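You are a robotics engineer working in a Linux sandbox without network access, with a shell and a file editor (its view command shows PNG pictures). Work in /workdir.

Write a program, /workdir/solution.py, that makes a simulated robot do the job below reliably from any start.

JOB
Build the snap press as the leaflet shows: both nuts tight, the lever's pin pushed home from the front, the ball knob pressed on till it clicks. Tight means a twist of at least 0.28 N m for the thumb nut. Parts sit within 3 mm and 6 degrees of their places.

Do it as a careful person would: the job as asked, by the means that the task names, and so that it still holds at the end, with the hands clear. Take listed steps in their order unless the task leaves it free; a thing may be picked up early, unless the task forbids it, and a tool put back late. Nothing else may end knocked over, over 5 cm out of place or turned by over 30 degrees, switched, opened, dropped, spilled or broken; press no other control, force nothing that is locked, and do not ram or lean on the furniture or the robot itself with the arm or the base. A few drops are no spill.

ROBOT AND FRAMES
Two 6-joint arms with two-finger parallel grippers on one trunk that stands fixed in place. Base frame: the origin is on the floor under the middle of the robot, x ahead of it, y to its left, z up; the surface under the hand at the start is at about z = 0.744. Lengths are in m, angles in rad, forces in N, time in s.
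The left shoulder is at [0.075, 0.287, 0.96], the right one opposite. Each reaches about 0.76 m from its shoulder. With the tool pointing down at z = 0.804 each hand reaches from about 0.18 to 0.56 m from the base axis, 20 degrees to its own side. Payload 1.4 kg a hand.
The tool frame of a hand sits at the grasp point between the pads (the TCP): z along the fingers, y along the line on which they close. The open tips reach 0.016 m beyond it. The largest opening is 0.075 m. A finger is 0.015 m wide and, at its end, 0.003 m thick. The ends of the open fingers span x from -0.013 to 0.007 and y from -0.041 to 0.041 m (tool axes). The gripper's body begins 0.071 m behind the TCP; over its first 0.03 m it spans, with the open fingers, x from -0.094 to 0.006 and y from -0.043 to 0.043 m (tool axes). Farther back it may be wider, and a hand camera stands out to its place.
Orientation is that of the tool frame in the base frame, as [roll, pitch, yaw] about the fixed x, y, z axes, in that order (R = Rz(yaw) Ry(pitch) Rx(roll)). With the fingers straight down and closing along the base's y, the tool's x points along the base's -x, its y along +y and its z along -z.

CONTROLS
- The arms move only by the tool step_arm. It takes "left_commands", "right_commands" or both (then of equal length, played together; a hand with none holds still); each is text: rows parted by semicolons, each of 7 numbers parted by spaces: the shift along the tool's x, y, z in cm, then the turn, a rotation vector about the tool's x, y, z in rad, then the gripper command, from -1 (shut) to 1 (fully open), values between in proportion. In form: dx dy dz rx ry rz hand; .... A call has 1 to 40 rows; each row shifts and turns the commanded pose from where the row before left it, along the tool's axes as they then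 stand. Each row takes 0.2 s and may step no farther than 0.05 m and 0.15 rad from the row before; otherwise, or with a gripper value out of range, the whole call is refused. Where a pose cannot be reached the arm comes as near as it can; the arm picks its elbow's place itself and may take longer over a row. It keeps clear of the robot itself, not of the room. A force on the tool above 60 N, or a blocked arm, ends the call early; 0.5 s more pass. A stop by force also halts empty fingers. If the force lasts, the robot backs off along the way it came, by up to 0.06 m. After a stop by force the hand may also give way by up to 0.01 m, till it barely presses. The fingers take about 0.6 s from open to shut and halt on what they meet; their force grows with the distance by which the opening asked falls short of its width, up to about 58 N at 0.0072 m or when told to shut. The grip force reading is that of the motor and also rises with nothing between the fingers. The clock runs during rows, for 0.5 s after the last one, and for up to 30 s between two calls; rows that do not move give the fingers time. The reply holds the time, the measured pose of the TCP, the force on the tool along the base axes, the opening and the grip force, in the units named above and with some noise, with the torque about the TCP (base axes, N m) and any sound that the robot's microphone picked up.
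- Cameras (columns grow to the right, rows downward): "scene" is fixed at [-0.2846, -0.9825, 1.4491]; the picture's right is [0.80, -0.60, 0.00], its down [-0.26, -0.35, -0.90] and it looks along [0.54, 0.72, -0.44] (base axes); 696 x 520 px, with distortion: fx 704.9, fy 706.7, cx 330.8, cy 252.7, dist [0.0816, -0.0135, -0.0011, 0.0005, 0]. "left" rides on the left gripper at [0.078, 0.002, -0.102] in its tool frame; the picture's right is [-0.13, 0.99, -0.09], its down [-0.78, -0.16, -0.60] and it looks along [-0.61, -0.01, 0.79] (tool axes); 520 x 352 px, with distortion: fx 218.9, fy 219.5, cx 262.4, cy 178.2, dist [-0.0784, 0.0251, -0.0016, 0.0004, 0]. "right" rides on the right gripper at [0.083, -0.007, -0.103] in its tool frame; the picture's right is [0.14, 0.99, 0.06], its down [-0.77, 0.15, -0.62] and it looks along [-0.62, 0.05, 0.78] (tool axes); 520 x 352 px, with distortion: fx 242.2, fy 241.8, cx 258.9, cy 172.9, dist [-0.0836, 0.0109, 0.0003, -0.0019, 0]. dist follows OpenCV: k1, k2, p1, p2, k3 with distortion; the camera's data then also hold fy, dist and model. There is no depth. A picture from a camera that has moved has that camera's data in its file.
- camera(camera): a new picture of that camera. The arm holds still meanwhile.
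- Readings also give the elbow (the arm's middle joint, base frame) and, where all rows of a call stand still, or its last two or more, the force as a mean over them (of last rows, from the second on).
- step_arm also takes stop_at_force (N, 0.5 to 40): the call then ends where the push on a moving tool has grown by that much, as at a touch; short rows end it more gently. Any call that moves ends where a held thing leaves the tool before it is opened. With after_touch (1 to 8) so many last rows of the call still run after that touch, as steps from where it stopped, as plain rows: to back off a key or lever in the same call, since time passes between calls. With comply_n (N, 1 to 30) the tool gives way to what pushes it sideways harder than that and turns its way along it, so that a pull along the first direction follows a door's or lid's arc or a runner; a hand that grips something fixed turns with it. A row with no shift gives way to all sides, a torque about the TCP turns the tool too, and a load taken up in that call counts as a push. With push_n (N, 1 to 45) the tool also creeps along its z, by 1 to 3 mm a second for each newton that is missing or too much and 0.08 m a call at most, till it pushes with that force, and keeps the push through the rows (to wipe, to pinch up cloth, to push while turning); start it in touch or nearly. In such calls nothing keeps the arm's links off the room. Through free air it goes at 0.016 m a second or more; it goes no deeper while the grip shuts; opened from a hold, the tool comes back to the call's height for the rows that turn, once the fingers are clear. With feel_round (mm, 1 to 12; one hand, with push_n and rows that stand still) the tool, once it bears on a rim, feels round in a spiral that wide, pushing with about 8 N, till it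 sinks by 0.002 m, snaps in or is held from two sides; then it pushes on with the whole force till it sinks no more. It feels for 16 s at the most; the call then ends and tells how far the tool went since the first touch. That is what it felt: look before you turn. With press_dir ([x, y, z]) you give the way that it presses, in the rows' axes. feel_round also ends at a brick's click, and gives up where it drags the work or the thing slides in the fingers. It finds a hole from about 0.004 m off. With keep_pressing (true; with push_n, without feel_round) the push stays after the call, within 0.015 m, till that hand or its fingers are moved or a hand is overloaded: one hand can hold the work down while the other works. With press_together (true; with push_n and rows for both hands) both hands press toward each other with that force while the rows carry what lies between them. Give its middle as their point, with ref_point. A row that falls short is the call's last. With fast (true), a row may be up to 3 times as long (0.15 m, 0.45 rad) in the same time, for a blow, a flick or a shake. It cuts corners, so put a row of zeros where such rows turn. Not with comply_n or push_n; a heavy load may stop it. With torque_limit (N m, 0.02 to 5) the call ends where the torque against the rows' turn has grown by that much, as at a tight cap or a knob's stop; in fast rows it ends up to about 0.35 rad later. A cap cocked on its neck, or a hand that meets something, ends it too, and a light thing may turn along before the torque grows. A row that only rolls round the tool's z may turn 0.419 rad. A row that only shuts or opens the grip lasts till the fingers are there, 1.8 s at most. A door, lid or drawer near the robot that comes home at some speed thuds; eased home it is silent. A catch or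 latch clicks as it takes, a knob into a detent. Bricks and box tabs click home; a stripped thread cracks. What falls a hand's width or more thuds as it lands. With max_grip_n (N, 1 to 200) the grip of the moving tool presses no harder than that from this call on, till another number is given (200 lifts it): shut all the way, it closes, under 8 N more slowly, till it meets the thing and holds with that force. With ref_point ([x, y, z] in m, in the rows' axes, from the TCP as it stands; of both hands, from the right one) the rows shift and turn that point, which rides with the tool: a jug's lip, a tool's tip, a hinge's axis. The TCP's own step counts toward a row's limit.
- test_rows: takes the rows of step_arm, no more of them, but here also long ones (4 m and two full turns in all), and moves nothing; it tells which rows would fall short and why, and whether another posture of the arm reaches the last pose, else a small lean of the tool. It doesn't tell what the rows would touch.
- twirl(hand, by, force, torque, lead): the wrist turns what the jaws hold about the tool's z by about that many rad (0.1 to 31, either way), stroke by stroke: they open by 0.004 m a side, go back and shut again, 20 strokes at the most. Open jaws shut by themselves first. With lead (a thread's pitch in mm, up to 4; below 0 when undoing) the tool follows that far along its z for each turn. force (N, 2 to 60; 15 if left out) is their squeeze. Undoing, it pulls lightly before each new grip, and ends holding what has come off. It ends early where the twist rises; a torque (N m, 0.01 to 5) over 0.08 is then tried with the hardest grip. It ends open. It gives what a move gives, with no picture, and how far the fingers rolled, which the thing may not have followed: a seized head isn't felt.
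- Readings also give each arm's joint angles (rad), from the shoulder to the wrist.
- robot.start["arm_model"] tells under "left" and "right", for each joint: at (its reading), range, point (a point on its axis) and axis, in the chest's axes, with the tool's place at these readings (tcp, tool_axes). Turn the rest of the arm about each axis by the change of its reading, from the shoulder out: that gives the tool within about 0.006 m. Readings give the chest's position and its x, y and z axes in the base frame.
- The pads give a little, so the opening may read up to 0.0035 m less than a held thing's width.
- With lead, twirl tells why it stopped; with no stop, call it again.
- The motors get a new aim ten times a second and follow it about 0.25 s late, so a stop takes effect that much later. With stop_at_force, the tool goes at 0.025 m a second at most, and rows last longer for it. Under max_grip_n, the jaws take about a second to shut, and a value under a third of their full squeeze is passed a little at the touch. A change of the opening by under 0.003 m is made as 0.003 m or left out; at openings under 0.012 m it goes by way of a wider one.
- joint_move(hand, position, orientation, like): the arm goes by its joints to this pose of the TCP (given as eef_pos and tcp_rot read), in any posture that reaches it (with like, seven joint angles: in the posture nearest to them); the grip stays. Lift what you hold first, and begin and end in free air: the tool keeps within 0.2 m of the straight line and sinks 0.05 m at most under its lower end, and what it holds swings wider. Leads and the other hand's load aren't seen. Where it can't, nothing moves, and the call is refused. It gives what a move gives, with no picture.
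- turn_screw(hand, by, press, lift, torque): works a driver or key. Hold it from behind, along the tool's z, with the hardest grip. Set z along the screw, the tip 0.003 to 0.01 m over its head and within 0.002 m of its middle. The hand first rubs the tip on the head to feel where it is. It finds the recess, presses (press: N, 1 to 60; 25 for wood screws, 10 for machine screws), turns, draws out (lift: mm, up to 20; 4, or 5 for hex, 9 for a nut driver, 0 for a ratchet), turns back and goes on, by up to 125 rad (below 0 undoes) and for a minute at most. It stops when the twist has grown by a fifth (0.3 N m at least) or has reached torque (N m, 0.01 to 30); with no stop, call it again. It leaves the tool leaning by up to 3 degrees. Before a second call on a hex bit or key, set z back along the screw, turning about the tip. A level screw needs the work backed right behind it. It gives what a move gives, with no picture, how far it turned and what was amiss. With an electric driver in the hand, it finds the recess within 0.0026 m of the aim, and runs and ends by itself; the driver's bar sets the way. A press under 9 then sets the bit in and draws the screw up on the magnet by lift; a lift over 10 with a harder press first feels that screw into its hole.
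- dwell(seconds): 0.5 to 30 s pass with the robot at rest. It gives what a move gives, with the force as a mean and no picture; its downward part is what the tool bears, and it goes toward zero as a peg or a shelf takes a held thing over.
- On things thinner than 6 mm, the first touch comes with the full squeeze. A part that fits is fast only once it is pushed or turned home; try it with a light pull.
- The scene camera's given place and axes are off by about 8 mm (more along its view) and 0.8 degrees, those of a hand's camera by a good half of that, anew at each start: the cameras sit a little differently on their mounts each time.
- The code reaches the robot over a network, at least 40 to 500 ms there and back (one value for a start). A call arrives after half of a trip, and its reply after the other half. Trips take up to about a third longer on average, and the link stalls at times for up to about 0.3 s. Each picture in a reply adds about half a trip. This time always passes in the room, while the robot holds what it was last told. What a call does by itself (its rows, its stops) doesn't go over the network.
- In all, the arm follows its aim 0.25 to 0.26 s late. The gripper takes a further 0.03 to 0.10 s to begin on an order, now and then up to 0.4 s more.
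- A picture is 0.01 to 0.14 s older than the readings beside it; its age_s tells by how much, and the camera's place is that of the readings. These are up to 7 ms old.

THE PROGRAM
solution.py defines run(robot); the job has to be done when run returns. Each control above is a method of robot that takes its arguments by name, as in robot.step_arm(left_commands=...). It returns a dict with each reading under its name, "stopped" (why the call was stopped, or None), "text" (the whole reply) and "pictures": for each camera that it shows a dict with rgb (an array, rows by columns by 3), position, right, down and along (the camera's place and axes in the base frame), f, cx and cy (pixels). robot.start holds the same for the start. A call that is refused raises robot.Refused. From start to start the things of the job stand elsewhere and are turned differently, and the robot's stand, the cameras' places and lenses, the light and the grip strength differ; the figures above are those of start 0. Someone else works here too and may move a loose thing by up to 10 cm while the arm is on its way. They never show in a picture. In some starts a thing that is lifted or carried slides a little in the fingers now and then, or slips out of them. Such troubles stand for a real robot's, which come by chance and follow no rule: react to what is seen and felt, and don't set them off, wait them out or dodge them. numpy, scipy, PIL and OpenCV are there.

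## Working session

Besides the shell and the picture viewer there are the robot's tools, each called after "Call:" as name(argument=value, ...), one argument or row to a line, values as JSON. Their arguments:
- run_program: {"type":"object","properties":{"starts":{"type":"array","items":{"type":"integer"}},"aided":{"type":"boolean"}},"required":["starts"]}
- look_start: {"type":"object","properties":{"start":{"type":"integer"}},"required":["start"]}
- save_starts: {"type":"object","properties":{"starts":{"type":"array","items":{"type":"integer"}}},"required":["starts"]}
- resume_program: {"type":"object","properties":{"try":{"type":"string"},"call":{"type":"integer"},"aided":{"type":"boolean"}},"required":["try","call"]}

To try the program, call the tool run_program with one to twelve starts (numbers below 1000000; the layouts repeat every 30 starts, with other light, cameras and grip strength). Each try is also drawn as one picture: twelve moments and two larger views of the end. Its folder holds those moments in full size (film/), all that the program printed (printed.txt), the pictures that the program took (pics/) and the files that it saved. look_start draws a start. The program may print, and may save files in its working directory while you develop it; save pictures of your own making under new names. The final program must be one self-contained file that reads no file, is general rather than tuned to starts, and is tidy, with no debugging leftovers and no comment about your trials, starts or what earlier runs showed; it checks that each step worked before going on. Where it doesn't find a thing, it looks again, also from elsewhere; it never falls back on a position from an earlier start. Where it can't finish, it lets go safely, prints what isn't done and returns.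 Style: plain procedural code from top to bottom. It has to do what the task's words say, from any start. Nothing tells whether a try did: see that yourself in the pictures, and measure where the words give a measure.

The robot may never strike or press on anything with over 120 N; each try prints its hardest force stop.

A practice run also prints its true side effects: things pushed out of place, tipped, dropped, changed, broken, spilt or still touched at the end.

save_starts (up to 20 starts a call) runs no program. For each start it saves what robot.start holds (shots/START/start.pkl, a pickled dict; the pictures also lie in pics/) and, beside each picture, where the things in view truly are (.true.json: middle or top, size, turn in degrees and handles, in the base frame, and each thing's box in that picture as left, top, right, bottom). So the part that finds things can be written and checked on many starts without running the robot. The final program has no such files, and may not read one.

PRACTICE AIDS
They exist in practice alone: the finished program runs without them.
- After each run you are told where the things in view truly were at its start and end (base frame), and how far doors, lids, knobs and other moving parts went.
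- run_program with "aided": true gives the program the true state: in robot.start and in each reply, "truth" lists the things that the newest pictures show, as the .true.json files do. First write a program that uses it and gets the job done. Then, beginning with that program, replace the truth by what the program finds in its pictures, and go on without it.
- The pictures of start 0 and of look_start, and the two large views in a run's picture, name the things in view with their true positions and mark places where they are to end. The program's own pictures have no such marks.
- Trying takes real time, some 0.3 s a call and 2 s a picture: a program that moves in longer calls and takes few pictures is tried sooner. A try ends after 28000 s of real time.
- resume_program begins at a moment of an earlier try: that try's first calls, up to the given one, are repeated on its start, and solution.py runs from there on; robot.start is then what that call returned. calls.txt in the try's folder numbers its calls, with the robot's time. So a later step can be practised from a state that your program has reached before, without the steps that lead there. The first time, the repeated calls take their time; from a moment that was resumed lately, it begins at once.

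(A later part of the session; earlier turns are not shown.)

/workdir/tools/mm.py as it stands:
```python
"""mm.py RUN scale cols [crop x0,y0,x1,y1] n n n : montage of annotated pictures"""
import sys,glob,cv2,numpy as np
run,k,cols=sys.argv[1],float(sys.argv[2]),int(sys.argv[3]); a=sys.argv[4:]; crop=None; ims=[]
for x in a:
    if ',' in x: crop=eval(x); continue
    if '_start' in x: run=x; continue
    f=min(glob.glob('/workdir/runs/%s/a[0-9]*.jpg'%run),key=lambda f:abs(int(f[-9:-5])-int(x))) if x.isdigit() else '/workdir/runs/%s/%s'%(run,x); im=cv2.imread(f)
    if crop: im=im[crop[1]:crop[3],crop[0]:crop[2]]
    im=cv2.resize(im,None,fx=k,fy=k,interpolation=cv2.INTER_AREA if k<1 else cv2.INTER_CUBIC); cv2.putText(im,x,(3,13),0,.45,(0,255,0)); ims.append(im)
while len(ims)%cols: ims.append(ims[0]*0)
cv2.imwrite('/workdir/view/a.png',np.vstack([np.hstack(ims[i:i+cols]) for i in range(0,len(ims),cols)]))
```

Call:
run_program(
  starts=[30,32,35,36,37,40,42,47,51,53,55,59],
)

```text
start 30: the program ran to its end; ended at 1461 s after 865 calls; force stops 0; side effects: press lever is still touched; press pin is still touched; picture: runs/038_start30/film.png
truly, at the start (base frame, m): die table middle [0.597, 0.305, 0.751], turned -5.0 degrees; edge fence middle [0.438, -0.405, 0.757], turned 146.0 degrees; lower die middle [0.462, -0.139, 0.778], turned -177.0 degrees; return spring middle [0.35, -0.187, 0.791], turned -85.0 degrees; return spring middle [0.359, -0.294, 0.791], turned -85.0 degrees; guide bar middle [0.271, 0.33, 0.768], turned 93.0 degrees; ram middle [0.437, -0.247, 0.796], turned -131.0 degrees; press head middle [0.543, 0.369, 0.758], turned 91.0 degrees; press lever middle [0.356, 0.339, 0.771], turned 48.0 degrees; pivot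 pin middle [0.45, -0.193, 0.772], turned -35.0 degrees; thumb nut middle [0.355, -0.24, 0.773], turned -68.0 degrees; thumb nut middle [0.364, -0.347, 0.773], turned -134.0 degrees; ball knob middle [0.293, -0.218, 0.759], turned -75.0 degrees; peg board middle [0.357, -0.267, 0.758], turned -85.0 degrees; pin rack middle [0.45, -0.193, 0.761], turned -103.0 degrees; leaflet middle [0.605, 0.029, 0.871], turned -89.0 degrees
truly, at the end (base frame, m): die table middle [0.385, 0.015, 0.768], turned -88.0 degrees; edge fence middle [0.422, 0.016, 0.774], turned -88.0 degrees; lower die middle [0.385, 0.015, 0.774], turned -179.0 degrees; return spring middle [0.383, 0.081, 0.785], turned -23.0 degrees; return spring middle [0.387, -0.053, 0.785], turned -122.0 degrees; guide bar middle [0.385, 0.014, 0.815], turned -88.0 degrees; ram middle [0.385, 0.014, 0.838], turned -100.0 degrees; press head middle [0.385, 0.014, 0.871], turned -88.0 degrees; press lever middle [0.383, 0.062, 0.888], turned 56.0 degrees; pivot pin middle [0.325, -0.016, 0.921], turned -90.0 degrees; thumb nut middle [0.383, 0.081, 0.863], turned -107.0 degrees; thumb nut middle [0.387, -0.052, 0.863], turned -111.0 degrees; ball knob middle [0.293, -0.218, 0.759], turned -75.0 degrees; leaflet middle [0.605, 0.029, 0.871], turned -89.0 degrees; pin rack middle [0.45, -0.193, 0.761], turned -103.0 degrees; parts board middle [0.366, 0.322, 0.753], turned -85.0 degrees
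the pin cannot be fitted
1431

start 32: the program ran to its end; ended at 1738 s after 979 calls; force stops 0; side effects: none; picture: runs/038_start32/film.png
truly, at the start (base frame, m): die table middle [0.451, 0.172, 0.752], turned -159.0 degrees; edge fence middle [0.556, -0.412, 0.759], turned -179.0 degrees; lower die middle [0.55, -0.139, 0.78], turned -171.0 degrees; return spring middle [0.434, -0.124, 0.794], turned -70.0 degrees; return spring middle [0.472, -0.229, 0.794], turned -70.0 degrees; guide bar middle [0.388, 0.337, 0.769], turned -89.0 degrees; ram middle [0.583, -0.25, 0.799], turned -10.0 degrees; press head middle [0.614, 0.387, 0.774], turned -74.0 degrees; press lever middle [0.46, 0.355, 0.772], turned -89.0 degrees; pivot pin middle [0.567, -0.195, 0.775], turned -4.0 degrees; thumb nut middle [0.453, -0.176, 0.776], turned 80.0 degrees; thumb nut middle [0.491, -0.281, 0.776], turned 68.0 degrees; ball knob middle [0.381, -0.209, 0.761], turned -163.0 degrees; parts board middle [0.468, 0.339, 0.754], turned -89.0 degrees; cone spring middle [0.484, -0.526, 0.776], turned -117.0 degrees; tension disc middle [0.508, -0.478, 0.77], turned -117.0 degrees
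truly, at the end (base frame, m): die table middle [0.508, 0.04, 0.77], turned 89.0 degrees; edge fence middle [0.547, 0.039, 0.777], turned 90.0 degrees; lower die middle [0.508, 0.04, 0.776], turned 180.0 degrees; return spring middle [0.509, 0.109, 0.788], turned -30.0 degrees; return spring middle [0.509, -0.03, 0.788], turned 2.0 degrees; guide bar middle [0.509, 0.04, 0.819], turned 90.0 degrees; ram middle [0.508, 0.039, 0.843], turned 34.0 degrees; press head middle [0.509, 0.039, 0.878], turned -90.0 degrees; press lever middle [0.51, 0.09, 0.894], turned 103.0 degrees; pivot pin middle [0.503, 0.015, 0.896], turned -89.0 degrees; thumb nut middle [0.508, 0.11, 0.869], turned -66.0 degrees; thumb nut middle [0.508, -0.03, 0.869], turned -54.0 degrees; ball knob middle [0.51, 0.168, 0.891], turned 1.0 degrees; parts board middle [0.468, 0.339, 0.754], turned -89.0 degrees; peg board middle [0.462, -0.202, 0.76], turned -70.0 degrees; tension disc middle [0.508, -0.478, 0.77], turned -117.0 degrees
BUILT
2023

start 35: the program ran to its end; ended at 1407 s after 699 calls; force stops 0; side effects: press pin is still touched; picture: runs/038_start35/film.png
truly, at the start (base frame, m): die table middle [0.73, 0.428, 0.744], turned 178.0 degrees; edge fence middle [0.337, -0.399, 0.75], turned 130.0 degrees; lower die middle [0.516, -0.176, 0.77], turned 54.0 degrees; return spring middle [0.434, -0.167, 0.784], turned -95.0 degrees; return spring middle [0.424, -0.274, 0.784], turned -95.0 degrees; guide bar middle [0.395, 0.351, 0.76], turned 92.0 degrees; ram middle [0.521, -0.287, 0.789], turned -22.0 degrees; press head middle [0.429, 0.157, 0.765], turned -151.0 degrees; press lever middle [0.478, 0.368, 0.762], turned -92.0 degrees; pivot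 pin middle [0.519, -0.231, 0.765], turned 46.0 degrees; thumb nut middle [0.429, -0.221, 0.766], turned -55.0 degrees; thumb nut middle [0.419, -0.328, 0.766], turned -78.0 degrees; ball knob middle [0.338, -0.164, 0.752], turned -51.0 degrees; tension disc middle [0.382, -0.505, 0.764], turned -39.0 degrees; felt washer middle [0.42, -0.457, 0.764], turned -39.0 degrees; cone spring middle [0.427, -0.541, 0.77], turned -39.0 degrees
truly, at the end (base frame, m): die table middle [0.485, 0.046, 0.761], turned 87.0 degrees; edge fence middle [0.523, 0.044, 0.767], turned 87.0 degrees; lower die middle [0.485, 0.046, 0.767], turned 34.0 degrees; return spring middle [0.489, 0.113, 0.778], turned -66.0 degrees; return spring middle [0.481, -0.02, 0.778], turned 124.0 degrees; guide bar middle [0.485, 0.046, 0.808], turned -93.0 degrees; ram middle [0.485, 0.046, 0.831], turned 8.0 degrees; press head middle [0.484, 0.047, 0.864], turned -93.0 degrees; press lever middle [0.454, 0.367, 0.759], turned -177.0 degrees; pivot pin middle [0.307, -0.342, 1.005], turned -50.0 degrees; thumb nut middle [0.489, 0.113, 0.856], turned -68.0 degrees; thumb nut middle [0.481, -0.021, 0.856], turned -68.0 degrees; ball knob middle [0.338, -0.164, 0.752], turned -51.0 degrees; parts board middle [0.473, 0.347, 0.746], turned -92.0 degrees; felt washer middle [0.42, -0.457, 0.764], turned -39.0 degrees; tension disc middle [0.382, -0.505, 0.764], turned -39.0 degrees
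the pin cannot be fitted
1399

start 36: the program ran to its end; ended at 983 s after 504 calls; force stops 0; side effects: none; picture: runs/038_start36/film.png
truly, at the start (base frame, m): die table middle [0.628, 0.377, 0.741], turned -50.0 degrees; edge fence middle [0.319, -0.406, 0.747], turned -144.0 degrees; lower die middle [0.464, -0.142, 0.769], turned 92.0 degrees; return spring middle [0.382, -0.143, 0.783], turned -91.0 degrees; return spring middle [0.38, -0.254, 0.783], turned -91.0 degrees; guide bar middle [0.377, 0.321, 0.757], turned 102.0 degrees; ram middle [0.458, -0.257, 0.788], turned 65.0 degrees; press head middle [0.333, 0.115, 0.773], turned -56.0 degrees; press lever middle [0.443, 0.374, 0.76], turned -82.0 degrees; pivot pin middle [0.461, -0.199, 0.763], turned -118.0 degrees; thumb nut middle [0.381, -0.199, 0.764], turned -54.0 degrees; thumb nut middle [0.379, -0.31, 0.764], turned 119.0 degrees; ball knob middle [0.306, -0.145, 0.749], turned 178.0 degrees; peg board middle [0.381, -0.226, 0.748], turned -91.0 degrees; pin rack middle [0.461, -0.199, 0.752], turned -93.0 degrees; leaflet middle [0.626, 0.021, 0.87], turned -91.0 degrees
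truly, at the end (base frame, m): die table middle [0.428, 0.042, 0.759], turned 88.0 degrees; edge fence middle [0.467, 0.041, 0.765], turned -92.0 degrees; lower die middle [0.429, 0.042, 0.765], turned 87.0 degrees; return spring middle [0.432, 0.112, 0.777], turned 138.0 degrees; return spring middle [0.426, -0.028, 0.777], turned -18.0 degrees; guide bar middle [0.428, 0.042, 0.807], turned -92.0 degrees; ram middle [0.429, 0.042, 0.831], turned 104.0 degrees; press head middle [0.429, 0.042, 0.866], turned -92.0 degrees; press lever middle [0.443, 0.374, 0.76], turned -82.0 degrees; pivot pin middle [0.461, -0.199, 0.763], turned -118.0 degrees; thumb nut middle [0.513, 0.081, 0.741], turned 77.0 degrees; thumb nut middle [0.379, -0.31, 0.764], turned 119.0 degrees; ball knob middle [0.306, -0.145, 0.749], turned 178.0 degrees; leaflet middle [0.626, 0.021, 0.87], turned -91.0 degrees; parts board middle [0.449, 0.356, 0.743], turned -82.0 degrees; tension disc middle [0.352, -0.478, 0.762], turned -97.0 degrees
the nut 1 cannot be fitted
951

start 37: the program ran to its end; ended at 899 s after 639 calls; force stops 0; side effects: the hand isn't clear of press ram; picture: runs/038_start37/film.png
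truly, at the start (base frame, m): die table middle [0.662, 0.275, 0.753], turned 56.0 degrees; edge fence middle [0.654, -0.359, 0.759], turned 123.0 degrees; lower die middle [0.462, -0.236, 0.78], turned -166.0 degrees; return spring middle [0.369, -0.174, 0.793], turned -82.0 degrees; return spring middle [0.384, -0.281, 0.793], turned -82.0 degrees; guide bar middle [0.353, 0.273, 0.77], turned 84.0 degrees; ram middle [0.47, -0.347, 0.798], turned 118.0 degrees; press head middle [0.36, 0.069, 0.785], turned 43.0 degrees; press lever middle [0.45, 0.298, 0.773], turned 154.0 degrees; pivot pin middle [0.466, -0.292, 0.775], turned -85.0 degrees; thumb nut middle [0.377, -0.228, 0.775], turned 47.0 degrees; thumb nut middle [0.391, -0.335, 0.775], turned -118.0 degrees; ball knob middle [0.325, -0.29, 0.761], turned -89.0 degrees; peg board middle [0.38, -0.255, 0.76], turned -82.0 degrees; pin rack middle [0.466, -0.292, 0.763], turned -86.0 degrees; tension disc middle [0.377, -0.454, 0.774], turned -119.0 degrees
truly, at the end (base frame, m): die table middle [0.448, 0.004, 0.77], turned -94.0 degrees; edge fence middle [0.486, 0.002, 0.776], turned -94.0 degrees; lower die middle [0.448, 0.004, 0.776], turned -178.0 degrees; return spring middle [0.453, 0.071, 0.788], turned -36.0 degrees; return spring middle [0.444, -0.064, 0.788], turned 1.0 degrees; guide bar middle [0.448, 0.003, 0.817], turned -93.0 degrees; ram middle [0.448, 0.004, 0.84], turned 165.0 degrees; press head middle [0.449, 0.004, 0.874], turned -94.0 degrees; press lever middle [0.45, 0.298, 0.773], turned 153.0 degrees; pivot pin middle [0.466, -0.292, 0.775], turned -85.0 degrees; thumb nut middle [0.377, -0.228, 0.775], turned 47.0 degrees; thumb nut middle [0.391, -0.335, 0.775],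 turned -118.0 degrees; ball knob middle [0.325, -0.29, 0.761], turned -89.0 degrees; leaflet middle [0.66, -0.009, 0.881], turned -94.0 degrees; peg board middle [0.38, -0.255, 0.76], turned -82.0 degrees; pin rack middle [0.466, -0.292, 0.763], turned -86.0 degrees
the head cannot be fitted
1058

start 40: the program ran to its end; ended at 3024 s after 1812 calls; force stops 0; side effects: press knob on the floor; picture: runs/038_start40/film.png
truly, at the start (base frame, m): die table middle [0.712, 0.332, 0.746], turned 93.0 degrees; edge fence middle [0.365, -0.336, 0.752], turned 91.0 degrees; lower die middle [0.565, -0.145, 0.773], turned 119.0 degrees; return spring middle [0.469, -0.201, 0.786], turned -92.0 degrees; return spring middle [0.465, -0.306, 0.786], turned -92.0 degrees; guide bar middle [0.413, 0.243, 0.763], turned 75.0 degrees; ram middle [0.571, -0.253, 0.79], turned -134.0 degrees; press head middle [0.568, 0.198, 0.785], turned 80.0 degrees; press lever middle [0.512, 0.271, 0.766], turned -98.0 degrees; pivot pin middle [0.568, -0.199, 0.767], turned 107.0 degrees; thumb nut middle [0.467, -0.254, 0.768], turned 153.0 degrees; thumb nut middle [0.463, -0.358, 0.768], turned 17.0 degrees; ball knob middle [0.385, -0.23, 0.754], turned -131.0 degrees; cone spring middle [0.444, -0.535, 0.771], turned -98.0 degrees; tension disc middle [0.451, -0.481, 0.765], turned -98.0 degrees; peg board middle [0.476, -0.512, 0.754], turned -98.0 degrees
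truly, at the end (base frame, m): die table middle [0.523, 0.004, 0.763], turned 87.0 degrees; edge fence middle [0.56, 0.002, 0.769], turned -93.0 degrees; lower die middle [0.523, 0.004, 0.769], turned 96.0 degrees; return spring middle [0.527, 0.07, 0.78], turned -55.0 degrees; return spring middle [0.52, -0.061, 0.78], turned -126.0 degrees; guide bar middle [0.523, 0.004, 0.809], turned -93.0 degrees; press head middle [0.524, 0.003, 0.864], turned -94.0 degrees; press lever middle [0.525, 0.051, 0.879], turned 91.0 degrees; pivot pin middle [0.517, -0.018, 0.881], turned -92.0 degrees; thumb nut middle [0.527, 0.069, 0.856], turned 5.0 degrees; thumb nut middle [0.52, -0.061, 0.856], turned 101.0 degrees; tension disc middle [0.451, -0.481, 0.765], turned -98.0 degrees; felt washer middle [0.509, -0.489, 0.765], turned -98.0 degrees; cone spring middle [0.444, -0.535, 0.771], turned -98.0 degrees; tension nut middle [0.501, -0.543, 0.769], turned -98.0 degrees; peg board middle [0.476, -0.512, 0.754], turned -98.0 degrees
the knob cannot be fitted
3291

start 42: the program ran to its end; ended at 1443 s after 864 calls; force stops 0; side effects: none; picture: runs/038_start42/film.png
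truly, at the start (base frame, m): edge fence middle [0.586, -0.219, 0.759], turned -148.0 degrees; lower die middle [0.497, -0.048, 0.78], turned -62.0 degrees; return spring middle [0.401, -0.078, 0.794], turned -90.0 degrees; return spring middle [0.4, -0.19, 0.794], turned -90.0 degrees; guide bar middle [0.331, 0.452, 0.77], turned -97.0 degrees; ram middle [0.474, -0.162, 0.799], turned 53.0 degrees; press head middle [0.554, 0.492, 0.76], turned 154.0 degrees; press lever middle [0.408, 0.446, 0.773], turned -117.0 degrees; pivot pin middle [0.486, -0.105, 0.775], turned -31.0 degrees; thumb nut middle [0.4, -0.134, 0.776], turned 123.0 degrees; thumb nut middle [0.4, -0.245, 0.776], turned 137.0 degrees; ball knob middle [0.315, -0.092, 0.761], turned -79.0 degrees; cone spring middle [0.378, -0.403, 0.776], turned -126.0 degrees; tension nut middle [0.424, -0.436, 0.774], turned -126.0 degrees; tension disc middle [0.409, -0.36, 0.77], turned -126.0 degrees; peg board middle [0.417, -0.398, 0.759], turned -126.0 degrees
truly, at the end (base frame, m): die table middle [0.441, 0.11, 0.77], turned 92.0 degrees; edge fence middle [0.479, 0.111, 0.777], turned -90.0 degrees; lower die middle [0.44, 0.11, 0.776], turned -27.0 degrees; return spring middle [0.441, 0.041, 0.788], turned -76.0 degrees; return spring middle [0.441, 0.18, 0.788], turned 162.0 degrees; guide bar middle [0.44, 0.11, 0.819], turned 90.0 degrees; ram middle [0.44, 0.11, 0.843], turned 78.0 degrees; press head middle [0.44, 0.11, 0.878], turned -90.0 degrees; press lever middle [0.439, 0.16, 0.894], turned 94.0 degrees; pivot pin middle [0.435, 0.086, 0.896], turned 90.0 degrees; thumb nut middle [0.44, 0.18, 0.869], turned -53.0 degrees; thumb nut middle [0.441, 0.04, 0.869], turned -25.0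 degrees; ball knob middle [0.438, 0.238, 0.891], turned -3.0 degrees; cone spring middle [0.378, -0.403, 0.776], turned -126.0 degrees; tension disc middle [0.409, -0.36, 0.77], turned -126.0 degrees; tension nut middle [0.424, -0.436, 0.774], turned -126.0 degrees
BUILT
1541

start 47: the program ran to its end; ended at 1618 s after 996 calls; force stops 0; side effects: none; picture: runs/038_start47/film.png
truly, at the start (base frame, m): die table middle [0.741, 0.347, 0.746], turned 19.0 degrees; edge fence middle [0.584, -0.309, 0.752], turned 19.0 degrees; lower die middle [0.527, -0.13, 0.773], turned -91.0 degrees; return spring middle [0.445, -0.109, 0.787], turned -105.0 degrees; return spring middle [0.418, -0.215, 0.787], turned -105.0 degrees; guide bar middle [0.362, 0.323, 0.763], turned 91.0 degrees; ram middle [0.498, -0.239, 0.792], turned 64.0 degrees; press head middle [0.506, 0.195, 0.768], turned 175.0 degrees; press lever middle [0.453, 0.361, 0.766], turned 111.0 degrees; pivot pin middle [0.512, -0.185, 0.768], turned -55.0 degrees; thumb nut middle [0.432, -0.162, 0.769], turned 35.0 degrees; thumb nut middle [0.404, -0.267, 0.769], turned 146.0 degrees; ball knob middle [0.341, -0.221, 0.754], turned -60.0 degrees; cone spring middle [0.354, -0.494, 0.772], turned -119.0 degrees; tension disc middle [0.382, -0.444, 0.766], turned -119.0 degrees; tension nut middle [0.407, -0.524, 0.77], turned -119.0 degrees
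truly, at the end (base frame, m): die table middle [0.481, 0.032, 0.764], turned -94.0 degrees; edge fence middle [0.519, 0.029, 0.77], turned 86.0 degrees; lower die middle [0.481, 0.032, 0.769], turned -115.0 degrees; return spring middle [0.476, -0.036, 0.781], turned 51.0 degrees; return spring middle [0.487, 0.099, 0.781], turned -65.0 degrees; guide bar middle [0.482, 0.032, 0.811], turned -94.0 degrees; ram middle [0.482, 0.032, 0.835], turned 90.0 degrees; press head middle [0.482, 0.032, 0.869], turned -94.0 degrees; press lever middle [0.486, 0.081, 0.884], turned 88.0 degrees; pivot pin middle [0.475, 0.009, 0.887], turned 86.0 degrees; thumb nut middle [0.487, 0.1, 0.86], turned -154.0 degrees; thumb nut middle [0.476, -0.036, 0.86], turned -9.0 degrees; ball knob middle [0.492, 0.157, 0.881], turned -15.0 degrees; tension disc middle [0.382, -0.444, 0.766], turned -119.0 degrees; cone spring middle [0.354, -0.494, 0.772], turned -119.0 degrees; felt washer middle [0.435, -0.474, 0.766], turned -119.0 degrees
BUILT
1702

start 51: the program ran to its end; ended at 1395 s after 822 calls; force stops 0; side effects: none; picture: runs/038_start51/film.png
truly, at the start (base frame, m): die table middle [0.58, 0.331, 0.738], turned 31.0 degrees; edge fence middle [0.615, -0.331, 0.745], turned -136.0 degrees; lower die middle [0.451, -0.264, 0.766], turned 5.0 degrees; return spring middle [0.373, -0.158, 0.779], turned -92.0 degrees; return spring middle [0.37, -0.267, 0.779], turned -92.0 degrees; guide bar middle [0.343, 0.257, 0.755], turned 115.0 degrees; ram middle [0.478, -0.373, 0.784], turned -7.0 degrees; press head middle [0.465, 0.349, 0.777], turned -70.0 degrees; press lever middle [0.415, 0.303, 0.755], turned 104.0 degrees; pivot pin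 middle [0.465, -0.318, 0.76], turned 175.0 degrees; thumb nut middle [0.371, -0.213, 0.761], turned 74.0 degrees; thumb nut middle [0.368, -0.321, 0.761], turned 104.0 degrees; ball knob middle [0.302, -0.316, 0.747], turned 87.0 degrees; peg board middle [0.37, -0.24, 0.746], turned -92.0 degrees; pin rack middle [0.465, -0.318, 0.749], turned -76.0 degrees; parts board middle [0.409, 0.292, 0.74], turned -76.0 degrees
truly, at the end (base frame, m): die table middle [0.431, -0.01, 0.756], turned -91.0 degrees; lower die middle [0.432, -0.01, 0.762], turned -5.0 degrees; return spring middle [0.43, -0.078, 0.773], turned -135.0 degrees; return spring middle [0.433, 0.057, 0.773], turned 145.0 degrees; guide bar middle [0.431, -0.01, 0.803], turned 89.0 degrees; ram middle [0.431, -0.01, 0.827], turned 52.0 degrees; press head middle [0.432, -0.011, 0.861], turned -91.0 degrees; press lever middle [0.433, 0.038, 0.876], turned 90.0 degrees; pivot pin middle [0.425, -0.034, 0.879], turned -91.0 degrees; thumb nut middle [0.433, 0.057, 0.852], turned -159.0 degrees; thumb nut middle [0.43, -0.078, 0.852], turned -91.0 degrees; ball knob middle [0.434, 0.114, 0.874], turned 176.0 degrees; parts board middle [0.409, 0.292, 0.74], turned -76.0 degrees; peg board middle [0.371, -0.24, 0.746], turned -92.0 degrees; pin rack middle [0.464, -0.319, 0.749], turned -76.0 degrees; tension disc middle [0.411, -0.541, 0.756], turned -116.0 degrees
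BUILT
1529

start 53: the program ran to its end; ended at 473 s after 238 calls; force stops 0; side effects: none; picture: runs/038_start53/film.png
truly, at the start (base frame, m): die table middle [0.733, 0.295, 0.741], turned -89.0 degrees; edge fence middle [0.557, -0.437, 0.748], turned 6.0 degrees; lower die middle [0.536, -0.17, 0.769], turned -89.0 degrees; return spring middle [0.424, -0.184, 0.782], turned -94.0 degrees; return spring middle [0.418, -0.293, 0.782], turned -94.0 degrees; guide bar middle [0.399, 0.226, 0.757], turned 109.0 degrees; ram middle [0.525, -0.283, 0.787], turned -127.0 degrees; press head middle [0.582, 0.318, 0.763], turned 165.0 degrees; press lever middle [0.463, 0.226, 0.76], turned -101.0 degrees; pivot pin middle [0.531, -0.227, 0.763], turned 3.0 degrees; thumb nut middle [0.421, -0.239, 0.764], turned -9.0 degrees; thumb nut middle [0.414, -0.348, 0.764], turned 63.0 degrees; ball knob middle [0.354, -0.155, 0.749], turned -105.0 degrees; peg board middle [0.419, -0.266, 0.749], turned -94.0 degrees; pin rack middle [0.531, -0.227, 0.752], turned -96.0 degrees; parts board middle [0.466, 0.213, 0.743], turned -101.0 degrees
truly, at the end (base frame, m): die table middle [0.486, -0.009, 0.759], turned -93.0 degrees; edge fence middle [0.355, 0.071, 0.742], turned -172.0 degrees; lower die middle [0.486, -0.009, 0.765], turned -135.0 degrees; return spring middle [0.424, -0.184, 0.782], turned -94.0 degrees; return spring middle [0.418, -0.293, 0.782], turned -94.0 degrees; guide bar middle [0.399, 0.226, 0.757], turned 109.0 degrees; ram middle [0.525, -0.283, 0.787], turned -127.0 degrees; press head middle [0.577, 0.318, 0.763], turned 164.0 degrees; press lever middle [0.463, 0.226, 0.76], turned -101.0 degrees;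 pivot pin middle [0.531, -0.227, 0.763], turned 3.0 degrees; thumb nut middle [0.421, -0.239, 0.764], turned -9.0 degrees; thumb nut middle [0.414, -0.348, 0.764], turned 63.0 degrees; ball knob middle [0.354, -0.155, 0.749], turned -105.0 degrees; parts board middle [0.466, 0.213, 0.743], turned -101.0 degrees; leaflet middle [0.684, -0.017, 0.866], turned -93.0 degrees; peg board middle [0.419, -0.266, 0.749], turned -94.0 degrees
the fence cannot be fitted
569

start 55: the program ran to its end; ended at 2244 s after 1237 calls; force stops 0; side effects: none; picture: runs/038_start55/film.png
truly, at the start (base frame, m): die table middle [0.703, 0.229, 0.746], turned 16.0 degrees; edge fence middle [0.281, -0.393, 0.752], turned -5.0 degrees; lower die middle [0.458, -0.305, 0.773], turned -155.0 degrees; return spring middle [0.378, -0.236, 0.786], turned -94.0 degrees; return spring middle [0.37, -0.342, 0.786], turned -94.0 degrees; guide bar middle [0.34, 0.204, 0.764], turned 76.0 degrees; ram middle [0.467, -0.415, 0.791], turned 121.0 degrees; press head middle [0.573, 0.272, 0.777], turned -128.0 degrees; press lever middle [0.423, 0.209, 0.766], turned -110.0 degrees; pivot pin middle [0.463, -0.36, 0.768], turned -93.0 degrees; thumb nut middle [0.374, -0.289, 0.769], turned -48.0 degrees; thumb nut middle [0.366, -0.395, 0.769], turned 27.0 degrees; ball knob middle [0.316, -0.295, 0.754], turned -91.0 degrees; peg board middle [0.372, -0.315, 0.753], turned -94.0 degrees; parts board middle [0.414, 0.198, 0.749], turned -110.0 degrees; pin rack middle [0.463, -0.36, 0.757], turned -85.0 degrees
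truly, at the end (base frame, m): die table middle [0.437, -0.048, 0.763], turned -97.0 degrees; edge fence middle [0.474, -0.053, 0.77], turned 83.0 degrees; lower die middle [0.437, -0.048, 0.769], turned 152.0 degrees; return spring middle [0.445, 0.019, 0.781], turned 41.0 degrees; return spring middle [0.43, -0.114, 0.781], turned -62.0 degrees; guide bar middle [0.437, -0.048, 0.81], turned 83.0 degrees; ram middle [0.437, -0.049, 0.833], turned 172.0 degrees; press head middle [0.436, -0.048, 0.867], turned -97.0 degrees; press lever middle [0.442, 0.0, 0.882], turned 107.0 degrees; pivot pin middle [0.428, -0.07, 0.884], turned -97.0 degrees; thumb nut middle [0.445, 0.019, 0.858], turned 81.0 degrees; thumb nut middle [0.429, -0.114, 0.858], turned 127.0 degrees; ball knob middle [0.452, 0.074, 0.879], turned -9.0 degrees; peg board middle [0.372, -0.315, 0.753], turned -94.0 degrees; parts board middle [0.414, 0.198, 0.749], turned -110.0 degrees; pin rack middle [0.464, -0.36, 0.757], turned -86.0 degrees
BUILT
2120

start 59: the program ran to its end; ended at 1717 s after 1042 calls; force stops 0; side effects: none; picture: runs/038_start59/film.png
truly, at the start (base frame, m): die table middle [0.52, 0.471, 0.738], turned -49.0 degrees; edge fence middle [0.553, -0.111, 0.744], turned -135.0 degrees; lower die middle [0.427, -0.002, 0.765], turned 38.0 degrees; return spring middle [0.355, -0.019, 0.778], turned -89.0 degrees; return spring middle [0.357, -0.127, 0.778], turned -89.0 degrees; guide bar middle [0.258, 0.473, 0.755], turned 109.0 degrees; ram middle [0.465, -0.108, 0.783], turned 141.0 degrees; press head middle [0.448, 0.548, 0.767], turned -38.0 degrees; press lever middle [0.315, 0.503, 0.757], turned -97.0 degrees; pivot pin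 middle [0.446, -0.055, 0.759], turned 132.0 degrees; thumb nut middle [0.356, -0.073, 0.76], turned -154.0 degrees; thumb nut middle [0.357, -0.182, 0.76], turned 47.0 degrees; ball knob middle [0.263, 0.042, 0.746], turned 84.0 degrees; peg board middle [0.356, -0.1, 0.745], turned -89.0 degrees; pin rack middle [0.446, -0.055, 0.748], turned -70.0 degrees; leaflet middle [0.583, 0.185, 0.872], turned -85.0 degrees
truly, at the end (base frame, m): die table middle [0.372, 0.167, 0.755], turned 95.0 degrees; edge fence middle [0.41, 0.17, 0.761], turned -85.0 degrees; lower die middle [0.372, 0.167, 0.761], turned 131.0 degrees; return spring middle [0.379, 0.099, 0.772], turned -85.0 degrees; return spring middle [0.367, 0.235, 0.772], turned 119.0 degrees; guide bar middle [0.373, 0.167, 0.802], turned -85.0 degrees; ram middle [0.372, 0.167, 0.826], turned 160.0 degrees; press head middle [0.372, 0.167, 0.86], turned -85.0 degrees; press lever middle [0.367, 0.216, 0.875], turned 101.0 degrees; pivot pin middle [0.368, 0.143, 0.878], turned -85.0 degrees; thumb nut middle [0.366, 0.234, 0.851], turned 65.0 degrees; thumb nut middle [0.378, 0.099, 0.851], turned -110.0 degrees; ball knob middle [0.36, 0.292, 0.872], turned -177.0 degrees; tension disc middle [0.324, -0.364, 0.759], turned -59.0 degrees; felt washer middle [0.38, -0.331, 0.759], turned -59.0 degrees; cone spring middle [0.356, -0.416, 0.765], turned -59.0 degrees
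BUILT
1743
```

```bash
cd /workdir; python tools/ev.py 038 640 | sed 's/038_start//'
```

```text
30 ?gu20 |dita@20 Fgu Fgu Fgu Fgu diL7s10 > |sp2@184 ?sp222 |he@285 heL6 > heL3 > heL0 slid slid |nu1@370 enu8 ~ |pi@818 [857] meet the robot's body !850(right arm was stopped) [858] meet the robot's body !850(right arm was stopped) [859] meet the robot's body !850(right arm was stopped) [860] meet the robot's body !850(right arm was stopped) [861] meet the robot's body !850(right arm was stopped) [862] meet the robot's body !850(right arm was stopped) [863] meet the robot's body !850(right arm was stopped) [864] meet the robot's body !850(right arm was stopped) [865] meet the robot's body !850(right arm was stopped) STOPPED |end@865
32 |dita@20 diL5 > |fe@99 feR7 !103(fence is not where it was) Ffe feR7 > feL5 |sp2@198 ?sp235 |he@302 heL1 !331(head sticks) |pi@651 ele2 ........p0.6 p1.9 |kn@790 BUILT |end@979
35 ?le20 ?fe20 |dita@20 Ffe ?fe25 Ffe Fle ?le34 Fle ?le36 Fle diL5 > |fe@124 > |sp1@176 !178(spring 1 is not where it was) Fsp |sp2@230 ?sp263 |he@338 heL1 |nu1@379 ~ |pi@620 ~ !644(lever slipped out) Fle Fle leLinf !657(rasp reaches the lever) Fle leLinf !663(rasp reaches the lever) Fle leLinf !669(rasp reaches the lever) Fle leLinf !675(rasp reaches the lever) Fle leLinf !681(rasp reaches the lever) Fle leLinf !687(rasp reaches the lever) Fle leLinf !693(rasp reaches the lever) Fle leLinf !699(rasp reaches the lever) STOPPED |end@699
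36 |dita@20 Fle heL3 slid slid > slid diL5 > |he@311 heL0 slid slid slid slid |nu1@352 enu2 ?nu401 !401(nut 1 is not to be seen on its stud) ?nu406 Fnu ?nu408 [417] heard: thud ?nu437 ?nu441 Fnu ?nu443 ?nu445 Fnu ?nu447 Fnu ?nu447 Fnu Fnu ?nu460 Fnu ?nu462 Fnu nuLinf !466(rasp reaches the nut 1) Fnu nuLinf !472(rasp reaches the nut 1) Fnu nuLinf !478(rasp reaches the nut 1) Fnu nuLinf !484(rasp reaches the nut 1) Fnu nuLinf !490(rasp reaches the nut 1) Fnu nuLinf !496(rasp reaches the nut 1) Fnu ?nu500 Fnu nuLinf !504(rasp reaches the nut 1) STOPPED |end@504
37 ?le20 |dita@20 Fle heL3 > diL7 !51(die table is not where it was) Fdi Fdi DRAW64 Fdi diL6 > |fe@172 feR3s14 |he@337 heL1 heR0 !399(head sticks) !424(head sticks) !454(head sticks) !485(head sticks) !520(head sticks) !552(head sticks) !588(head sticks) STOPPED |end@639
40 |dita@20 Fdi DRAW27 Fdi DRAW46 Fdi diL7 > |fe@148 feR5 |sp1@181 !183(spring 1 is not where it was) Fsp |sp2@221 ?sp260 |he@336 heL3 > heR1 ehe2 |nu1@403 !562(nut 1 does not go in) > !587(nut 1 is not where it was) Fnu ?nu752 |nu2@756 [757]joint 4 at its end  !756(left arm was stopped) slid enu2 |pi@1273 ele2 ........p0.4 |kn@1383 slid slid [1460] heard: thud ?kn1462 ?kn1467 Fkn ekn4 [1571] heard: thud ?kn1572 [1573] heard: thud, thud ?kn1577 Fkn ?kn1579 Fkn ?kn1581 Fkn Fkn Fkn ?kn1599 Fkn ?kn1601 Fkn ?kn1603 Fkn Fkn Fkn !1616(knob is not to be seen) ?kn1621 Fkn ?kn1623 Fkn ?kn1625 Fkn Fkn Fkn ?kn1643 Fkn ?kn1645 Fkn ?kn1647 Fkn Fkn 
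42 |dita@20 diL6s20 > |sp1@143 !199(spring 1 is not where it was) |he@313 heL6 > heL3 > heL0 slid |nu2@492 !495(nut 2 is not where it was) Fnu slid slid slid slid ?nu537 !537(nut 2 is not to be seen on its stud) ?nu688 |pi@693 ........p0.|kn@798 ekn2 BUILT |end@864
47 |dita@20 diL5 !28(fingers missed the die table) Fdi Fdi Fdi DRAW48 Fdi diL6 > |sp2@208 ?sp243 |ra@284 slid slid |he@315 heL1 |nu1@364 enu2 |nu2@479 ?nu516 !516(nut 2 is not to be seen on its stud) ?nu520 Fnu ?nu520 ?nu522 Fnu ?nu524 ?nu526 Fnu ?nu526 Fnu ?nu532 Fnu ?nu544 Fnu ?nu544 ?nu546 Fnu ?nu546 !550(nut 2 is not where it was) ?nu555 Fnu ?nu557 Fnu ?nu560 ?nu563 Fnu ?nu563 Fnu ?nu569 Fnu ?nu576 !583(nut 2 is not where it was) ?nu778 |pi@782 ........p16.4 !875(pin does not pass the lever) ........p-1.2 |kn@945 BUILT |end@996
51 |dita@20 Fle ?le25 Fle ?le29 Fle ?le31 Fle |sp2@162 ?sp198 |he@274 heL1 ehe3 |nu1@347 ~ |pi@625 Fle leL54 > ........p-2.2 |kn@771 BUILT |end@822
53 ?le20 |dita@20 Fle Fdi DRAW33 Fdi diL6 > |fe@133 ~ !144(fence slipped out) Ffe > ~ !183(fence slipped out) Ffe ?fe190 Ffe Ffe feLinf !201(rasp reaches the fence) Ffe feLinf !207(rasp reaches the fence) Ffe feLinf !214(rasp reaches the fence) Ffe feLinf !220(rasp reaches the fence) Ffe feLinf !226(rasp reaches the fence) Ffe feLinf !232(rasp reaches the fence) Ffe feLinf !238(rasp reaches the fence) STOPPED |end@238
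55 ?le20 |dita@20 Fdi Fle Fdi DRAW39 Fdi diL5 > !95(die table sticks) > !137(die table sticks) |fe@197 feR4 > |sp1@245 ?sp278 |sp2@284 ~ !296(spring 2 slipped out) ?sp301 Fsp ?sp335 |guba@339 egu2 |he@431 heL1 |nu1@470 enu2 ?nu521 !521(nut 1 is not to be seen on its stud) ?nu526 Fnu ?nu526 ?nu528 Fnu ?nu528 ?nu530 Fnu ?nu532 Fnu ?nu540 Fnu ?nu549 ?nu554 Fnu [723]joint 4 at its end  ~ ~ ~ ~ |pi@1059 Fpi ele2 ...p-0.4 [1181]joint 4 at its end  |kn@1182 BUILT |end@1237
59 |dita@20 heL3 > diL5 > |fe@125 !130(fence is not where it was) Ffe > [151] meet the robot's body [152] meet the robot's body ?fe190 !196(fence is not where it was) ?fe201 Ffe |sp1@235 ?sp276 |sp2@280 !283(spring 2 is not where it was) Fsp Fsp ?sp331 |he@399 heL0 |pi@868 !871(pin is not where it was) Fpi ele2 ...p1.p0.8 |kn@998 ekn2 BUILT |end@1042
```

```bash
cd /workdir; cat > tools/seg.sh <<'E'
#!/bin/bash
# seg.sh RUN FROM TO [width] : log lines between two call numbers
awk -v a=$2 -v b=$3 '{ if ($1=="look"||$1=="CHECKPOINT") n=$2; if (n>b) exit; if (n>=a) print }' /workdir/runs/$1/log.txt | sed -E 's/ +/ /g; s/\[ /[/g; s/ \]/]/g; s/(\.[0-9][0-9])[0-9]{1,}/\1/g; s/\. / /g; s/\.\]/]/g; s/-0 /0 /g' | cut -c1-${4:-100}
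E
chmod +x tools/seg.sh; tools/seg.sh 038_start36 359 410; python tools/mm.py 038_start36 0.9 4 380,280,780,600 383 401 404 406 038_start47 516 518 520 522 038_start55 521 524 526 528 038_start42 537 540 542 688
```

```text
 look 360 r ba59 sp46 sp55 pe64 ra83 nu52 nu66 lo51 ra53 gu38 le27 di67 kn59
grip nut 1 right w 27.7 26.2 s 0.98 [0.5 0.3 0.5]
 look 364 r ba66 sp53 gu48 ra49 nu66
carry nut 1 0.1
 look 366 r ra35 he60 nu62
 [0 0 18.9] None [-1.9 0.3 16.9] [-0.1 0.1 0] [0.5 -1 0.6]
 [-1.9 0.3 18.9] [0 0 0] [-4.1 0.1 16.3] [4.1 -2.4 0] [1 0.5 0.5]
 [-1.5 -2.6 16.9] None [-2.6 -2.3 14.5] [4.2 -2.4 -0] [1.2 1.4 -0.5]
 look 370 r he52 nu60
 [-1.5 -2.6 14.9] None [-2.3 -3.5 11.9] [4 -2.2 -0.1] [0.4 -0.2 -0.6]
 [-1.5 -2.6 14.9] None [-1.8 -3.1 12.2] [4.2 -2.6 -0.1] [1.1 1.1 -0.8]
 [-1.5 -2.6 14.9] None [-2.1 -3 13.1] [4.2 -2.6 -0.1] [0.9 -0.3 -0.9]
 [-1.5 -2.6 9.9] [0 0 -2.5] [-4 -4.3 9.6] [3.9 -2.1 0.1] [-1.1 0 5.7]
 [-0.5 -2 9.9] [0.22 0.39 -2.5] [-3.8 -3.9 11] [3.9 -2.1 0.1] [-1.3 -2.9 3.8]
 [0.6 -1.5 9.9] [0.45 0.77 -2.5] [-1.9 -2.1 11.5] [4 -2.3 0.1] [-2 -0.9 2.5]
 [1.4 -0.8 9.9] [0.67 1.16 -2.5] [1.2 1.4 12.6] [4.7 -2.9 0.1] [0.1 0.4 1.4]
 [1.7 0.1 9.9] [0.9 1.55 -2.5] [2 2 12.6] [4.8 -3 0.1] [-1.8 -1.7 3.3]
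 [1.9 1.2 9.9] [1.12 1.94 -2.5] [3.4 4 12.7] [5 -3 0] [-1.4 -1.9 0.5]
 [3.4 4 18.9] [0 0 0] [2 6.2 20.4] [-3.4 2.2 0.3] [0.8 -0.7 -0.2]
 [1.5 2.6 16.9] None [0.1 0.3 9.1] [-5.2 2.9 -0.1] [0.7 1.8 0.7]
 look 382 r ra49 he13 nu47
 [1.5 2.6 14.9] None [0.7 1.9 16.6] [-4.2 2.5 -0.1] [-2 -2 0.1]
 [1.5 2.6 14.9] None [0.1 1.1 13.3] [-4.5 2.7 0.1] [-1.2 -1.2 -0.8]
 [1.5 2.6 14.9] None [0.4 2.5 13.8] [-4.3 2.6 -0.1] [1.2 1.3 0.5]
 [1.5 2.6 14.9] None [-0.1 1.7 12.9] [-4.8 2.9 0.1] [-1.3 -1.5 -1.3]
 [1.5 2.6 9.9] [0 0 -2.5] [-0.3 0 8.9] [-4.6 2.8 -0] [1.7 2 3.2]
 [1.1 1.7 9.9] [-0.22 -0.39 -2.5] [0.1 0.4 9.6] [-4.7 2.8 0] [-0.3 -1.3 2]
 [0.7 0.8 9.9] [-0.45 -0.77 -2.5] [-0.1 0 9.6] [-4.2 2.6 0.1] [-0.3 -0.4 2.6]
 [0.2 -0.1 9.9] [-0.67 -1.16 -2.5] [0.2 0.5 10.2] [-4.1 2.5 0] [2 1.7 3.9]
 [-0.3 -1 9.9] [-0.9 -1.55 -2.5] [-1.7 -1.8 10.4] [-4.4 2.7 -0] [1.6 1.4 2.7]
 [-0.5 -2 9.9] [-1.12 -1.94 -2.5] [-0.5 -0.9 10.4] [-3.9 2.3 -0] [2.4 2.8 3.9]
 [-1 -2.9 9.9] [-1.35 -2.33 -2.5] [-3.6 -3 10.9] [-4.4 2.8 0.1] [1.3 -1.2 5]
 [0 0 8.9] [0 0 -2.5] [-0.9 -4.5 10.7] [-0.9 0.6 -0.2] [-0.1 -0.8 3.3]
 [0 0 8.9] [0 0 -2.5] [-0.5 -3.7 11.3] [-0.6 0.1 -14.8] [-0.1 -0.3 3.5]
 [0 0 8.9] [0 0 -2.5] [-0.7 -2.4 11.6] [-0.3 0.3 -29.9] [-1 -1.8 2.8]
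 [-0.7 -2.4 15.6] [0 0 2] [2 -0.3 14.9] [0.7 -0.2 -30] [0.4 0.6 -0.8]
entered nut 1 2
 look 401 r ra54 he63 gu51 le60
confirm nut 1 [0.25] [0 0 9.9 0 0 0]
Trying again: the nut 1 is not to be seen on its stud
 look 404 l ba44 sp66 lo41 ra58 he65 gu73 di84
 look 406 l ra40 he51 gu53 le57
confirm nut 1 [0.21 0.25] [0 0 8.9 0 0 0]
find_near nut 1 [0 0 0.15 0.21 0.12 0] [0.40 0.09 0.76] [-0.08 0.95 0.28]
confirm nut 1 [0.58 0.26] [-17.4 -11.5 -82.1 53.1 58.3 72.2]
 look 408 l ba59 sp60 lo76 ra64 he74 gu66 di81! kn83
confirm nut 1 [0.31] [-17.4 -11.6 -82.1 53.1 58.3 72.1]
 look 410 l ba65 sp61 ra73 nu57 pi64 he41 gu51 di62 fe87
confirm nut 1 [0.24 0.25 0.74 0.37] [-0.5 -0.6 1.7 7.1 3.2 -0.1]
tighten nut 1 left 32 0 1.7
```

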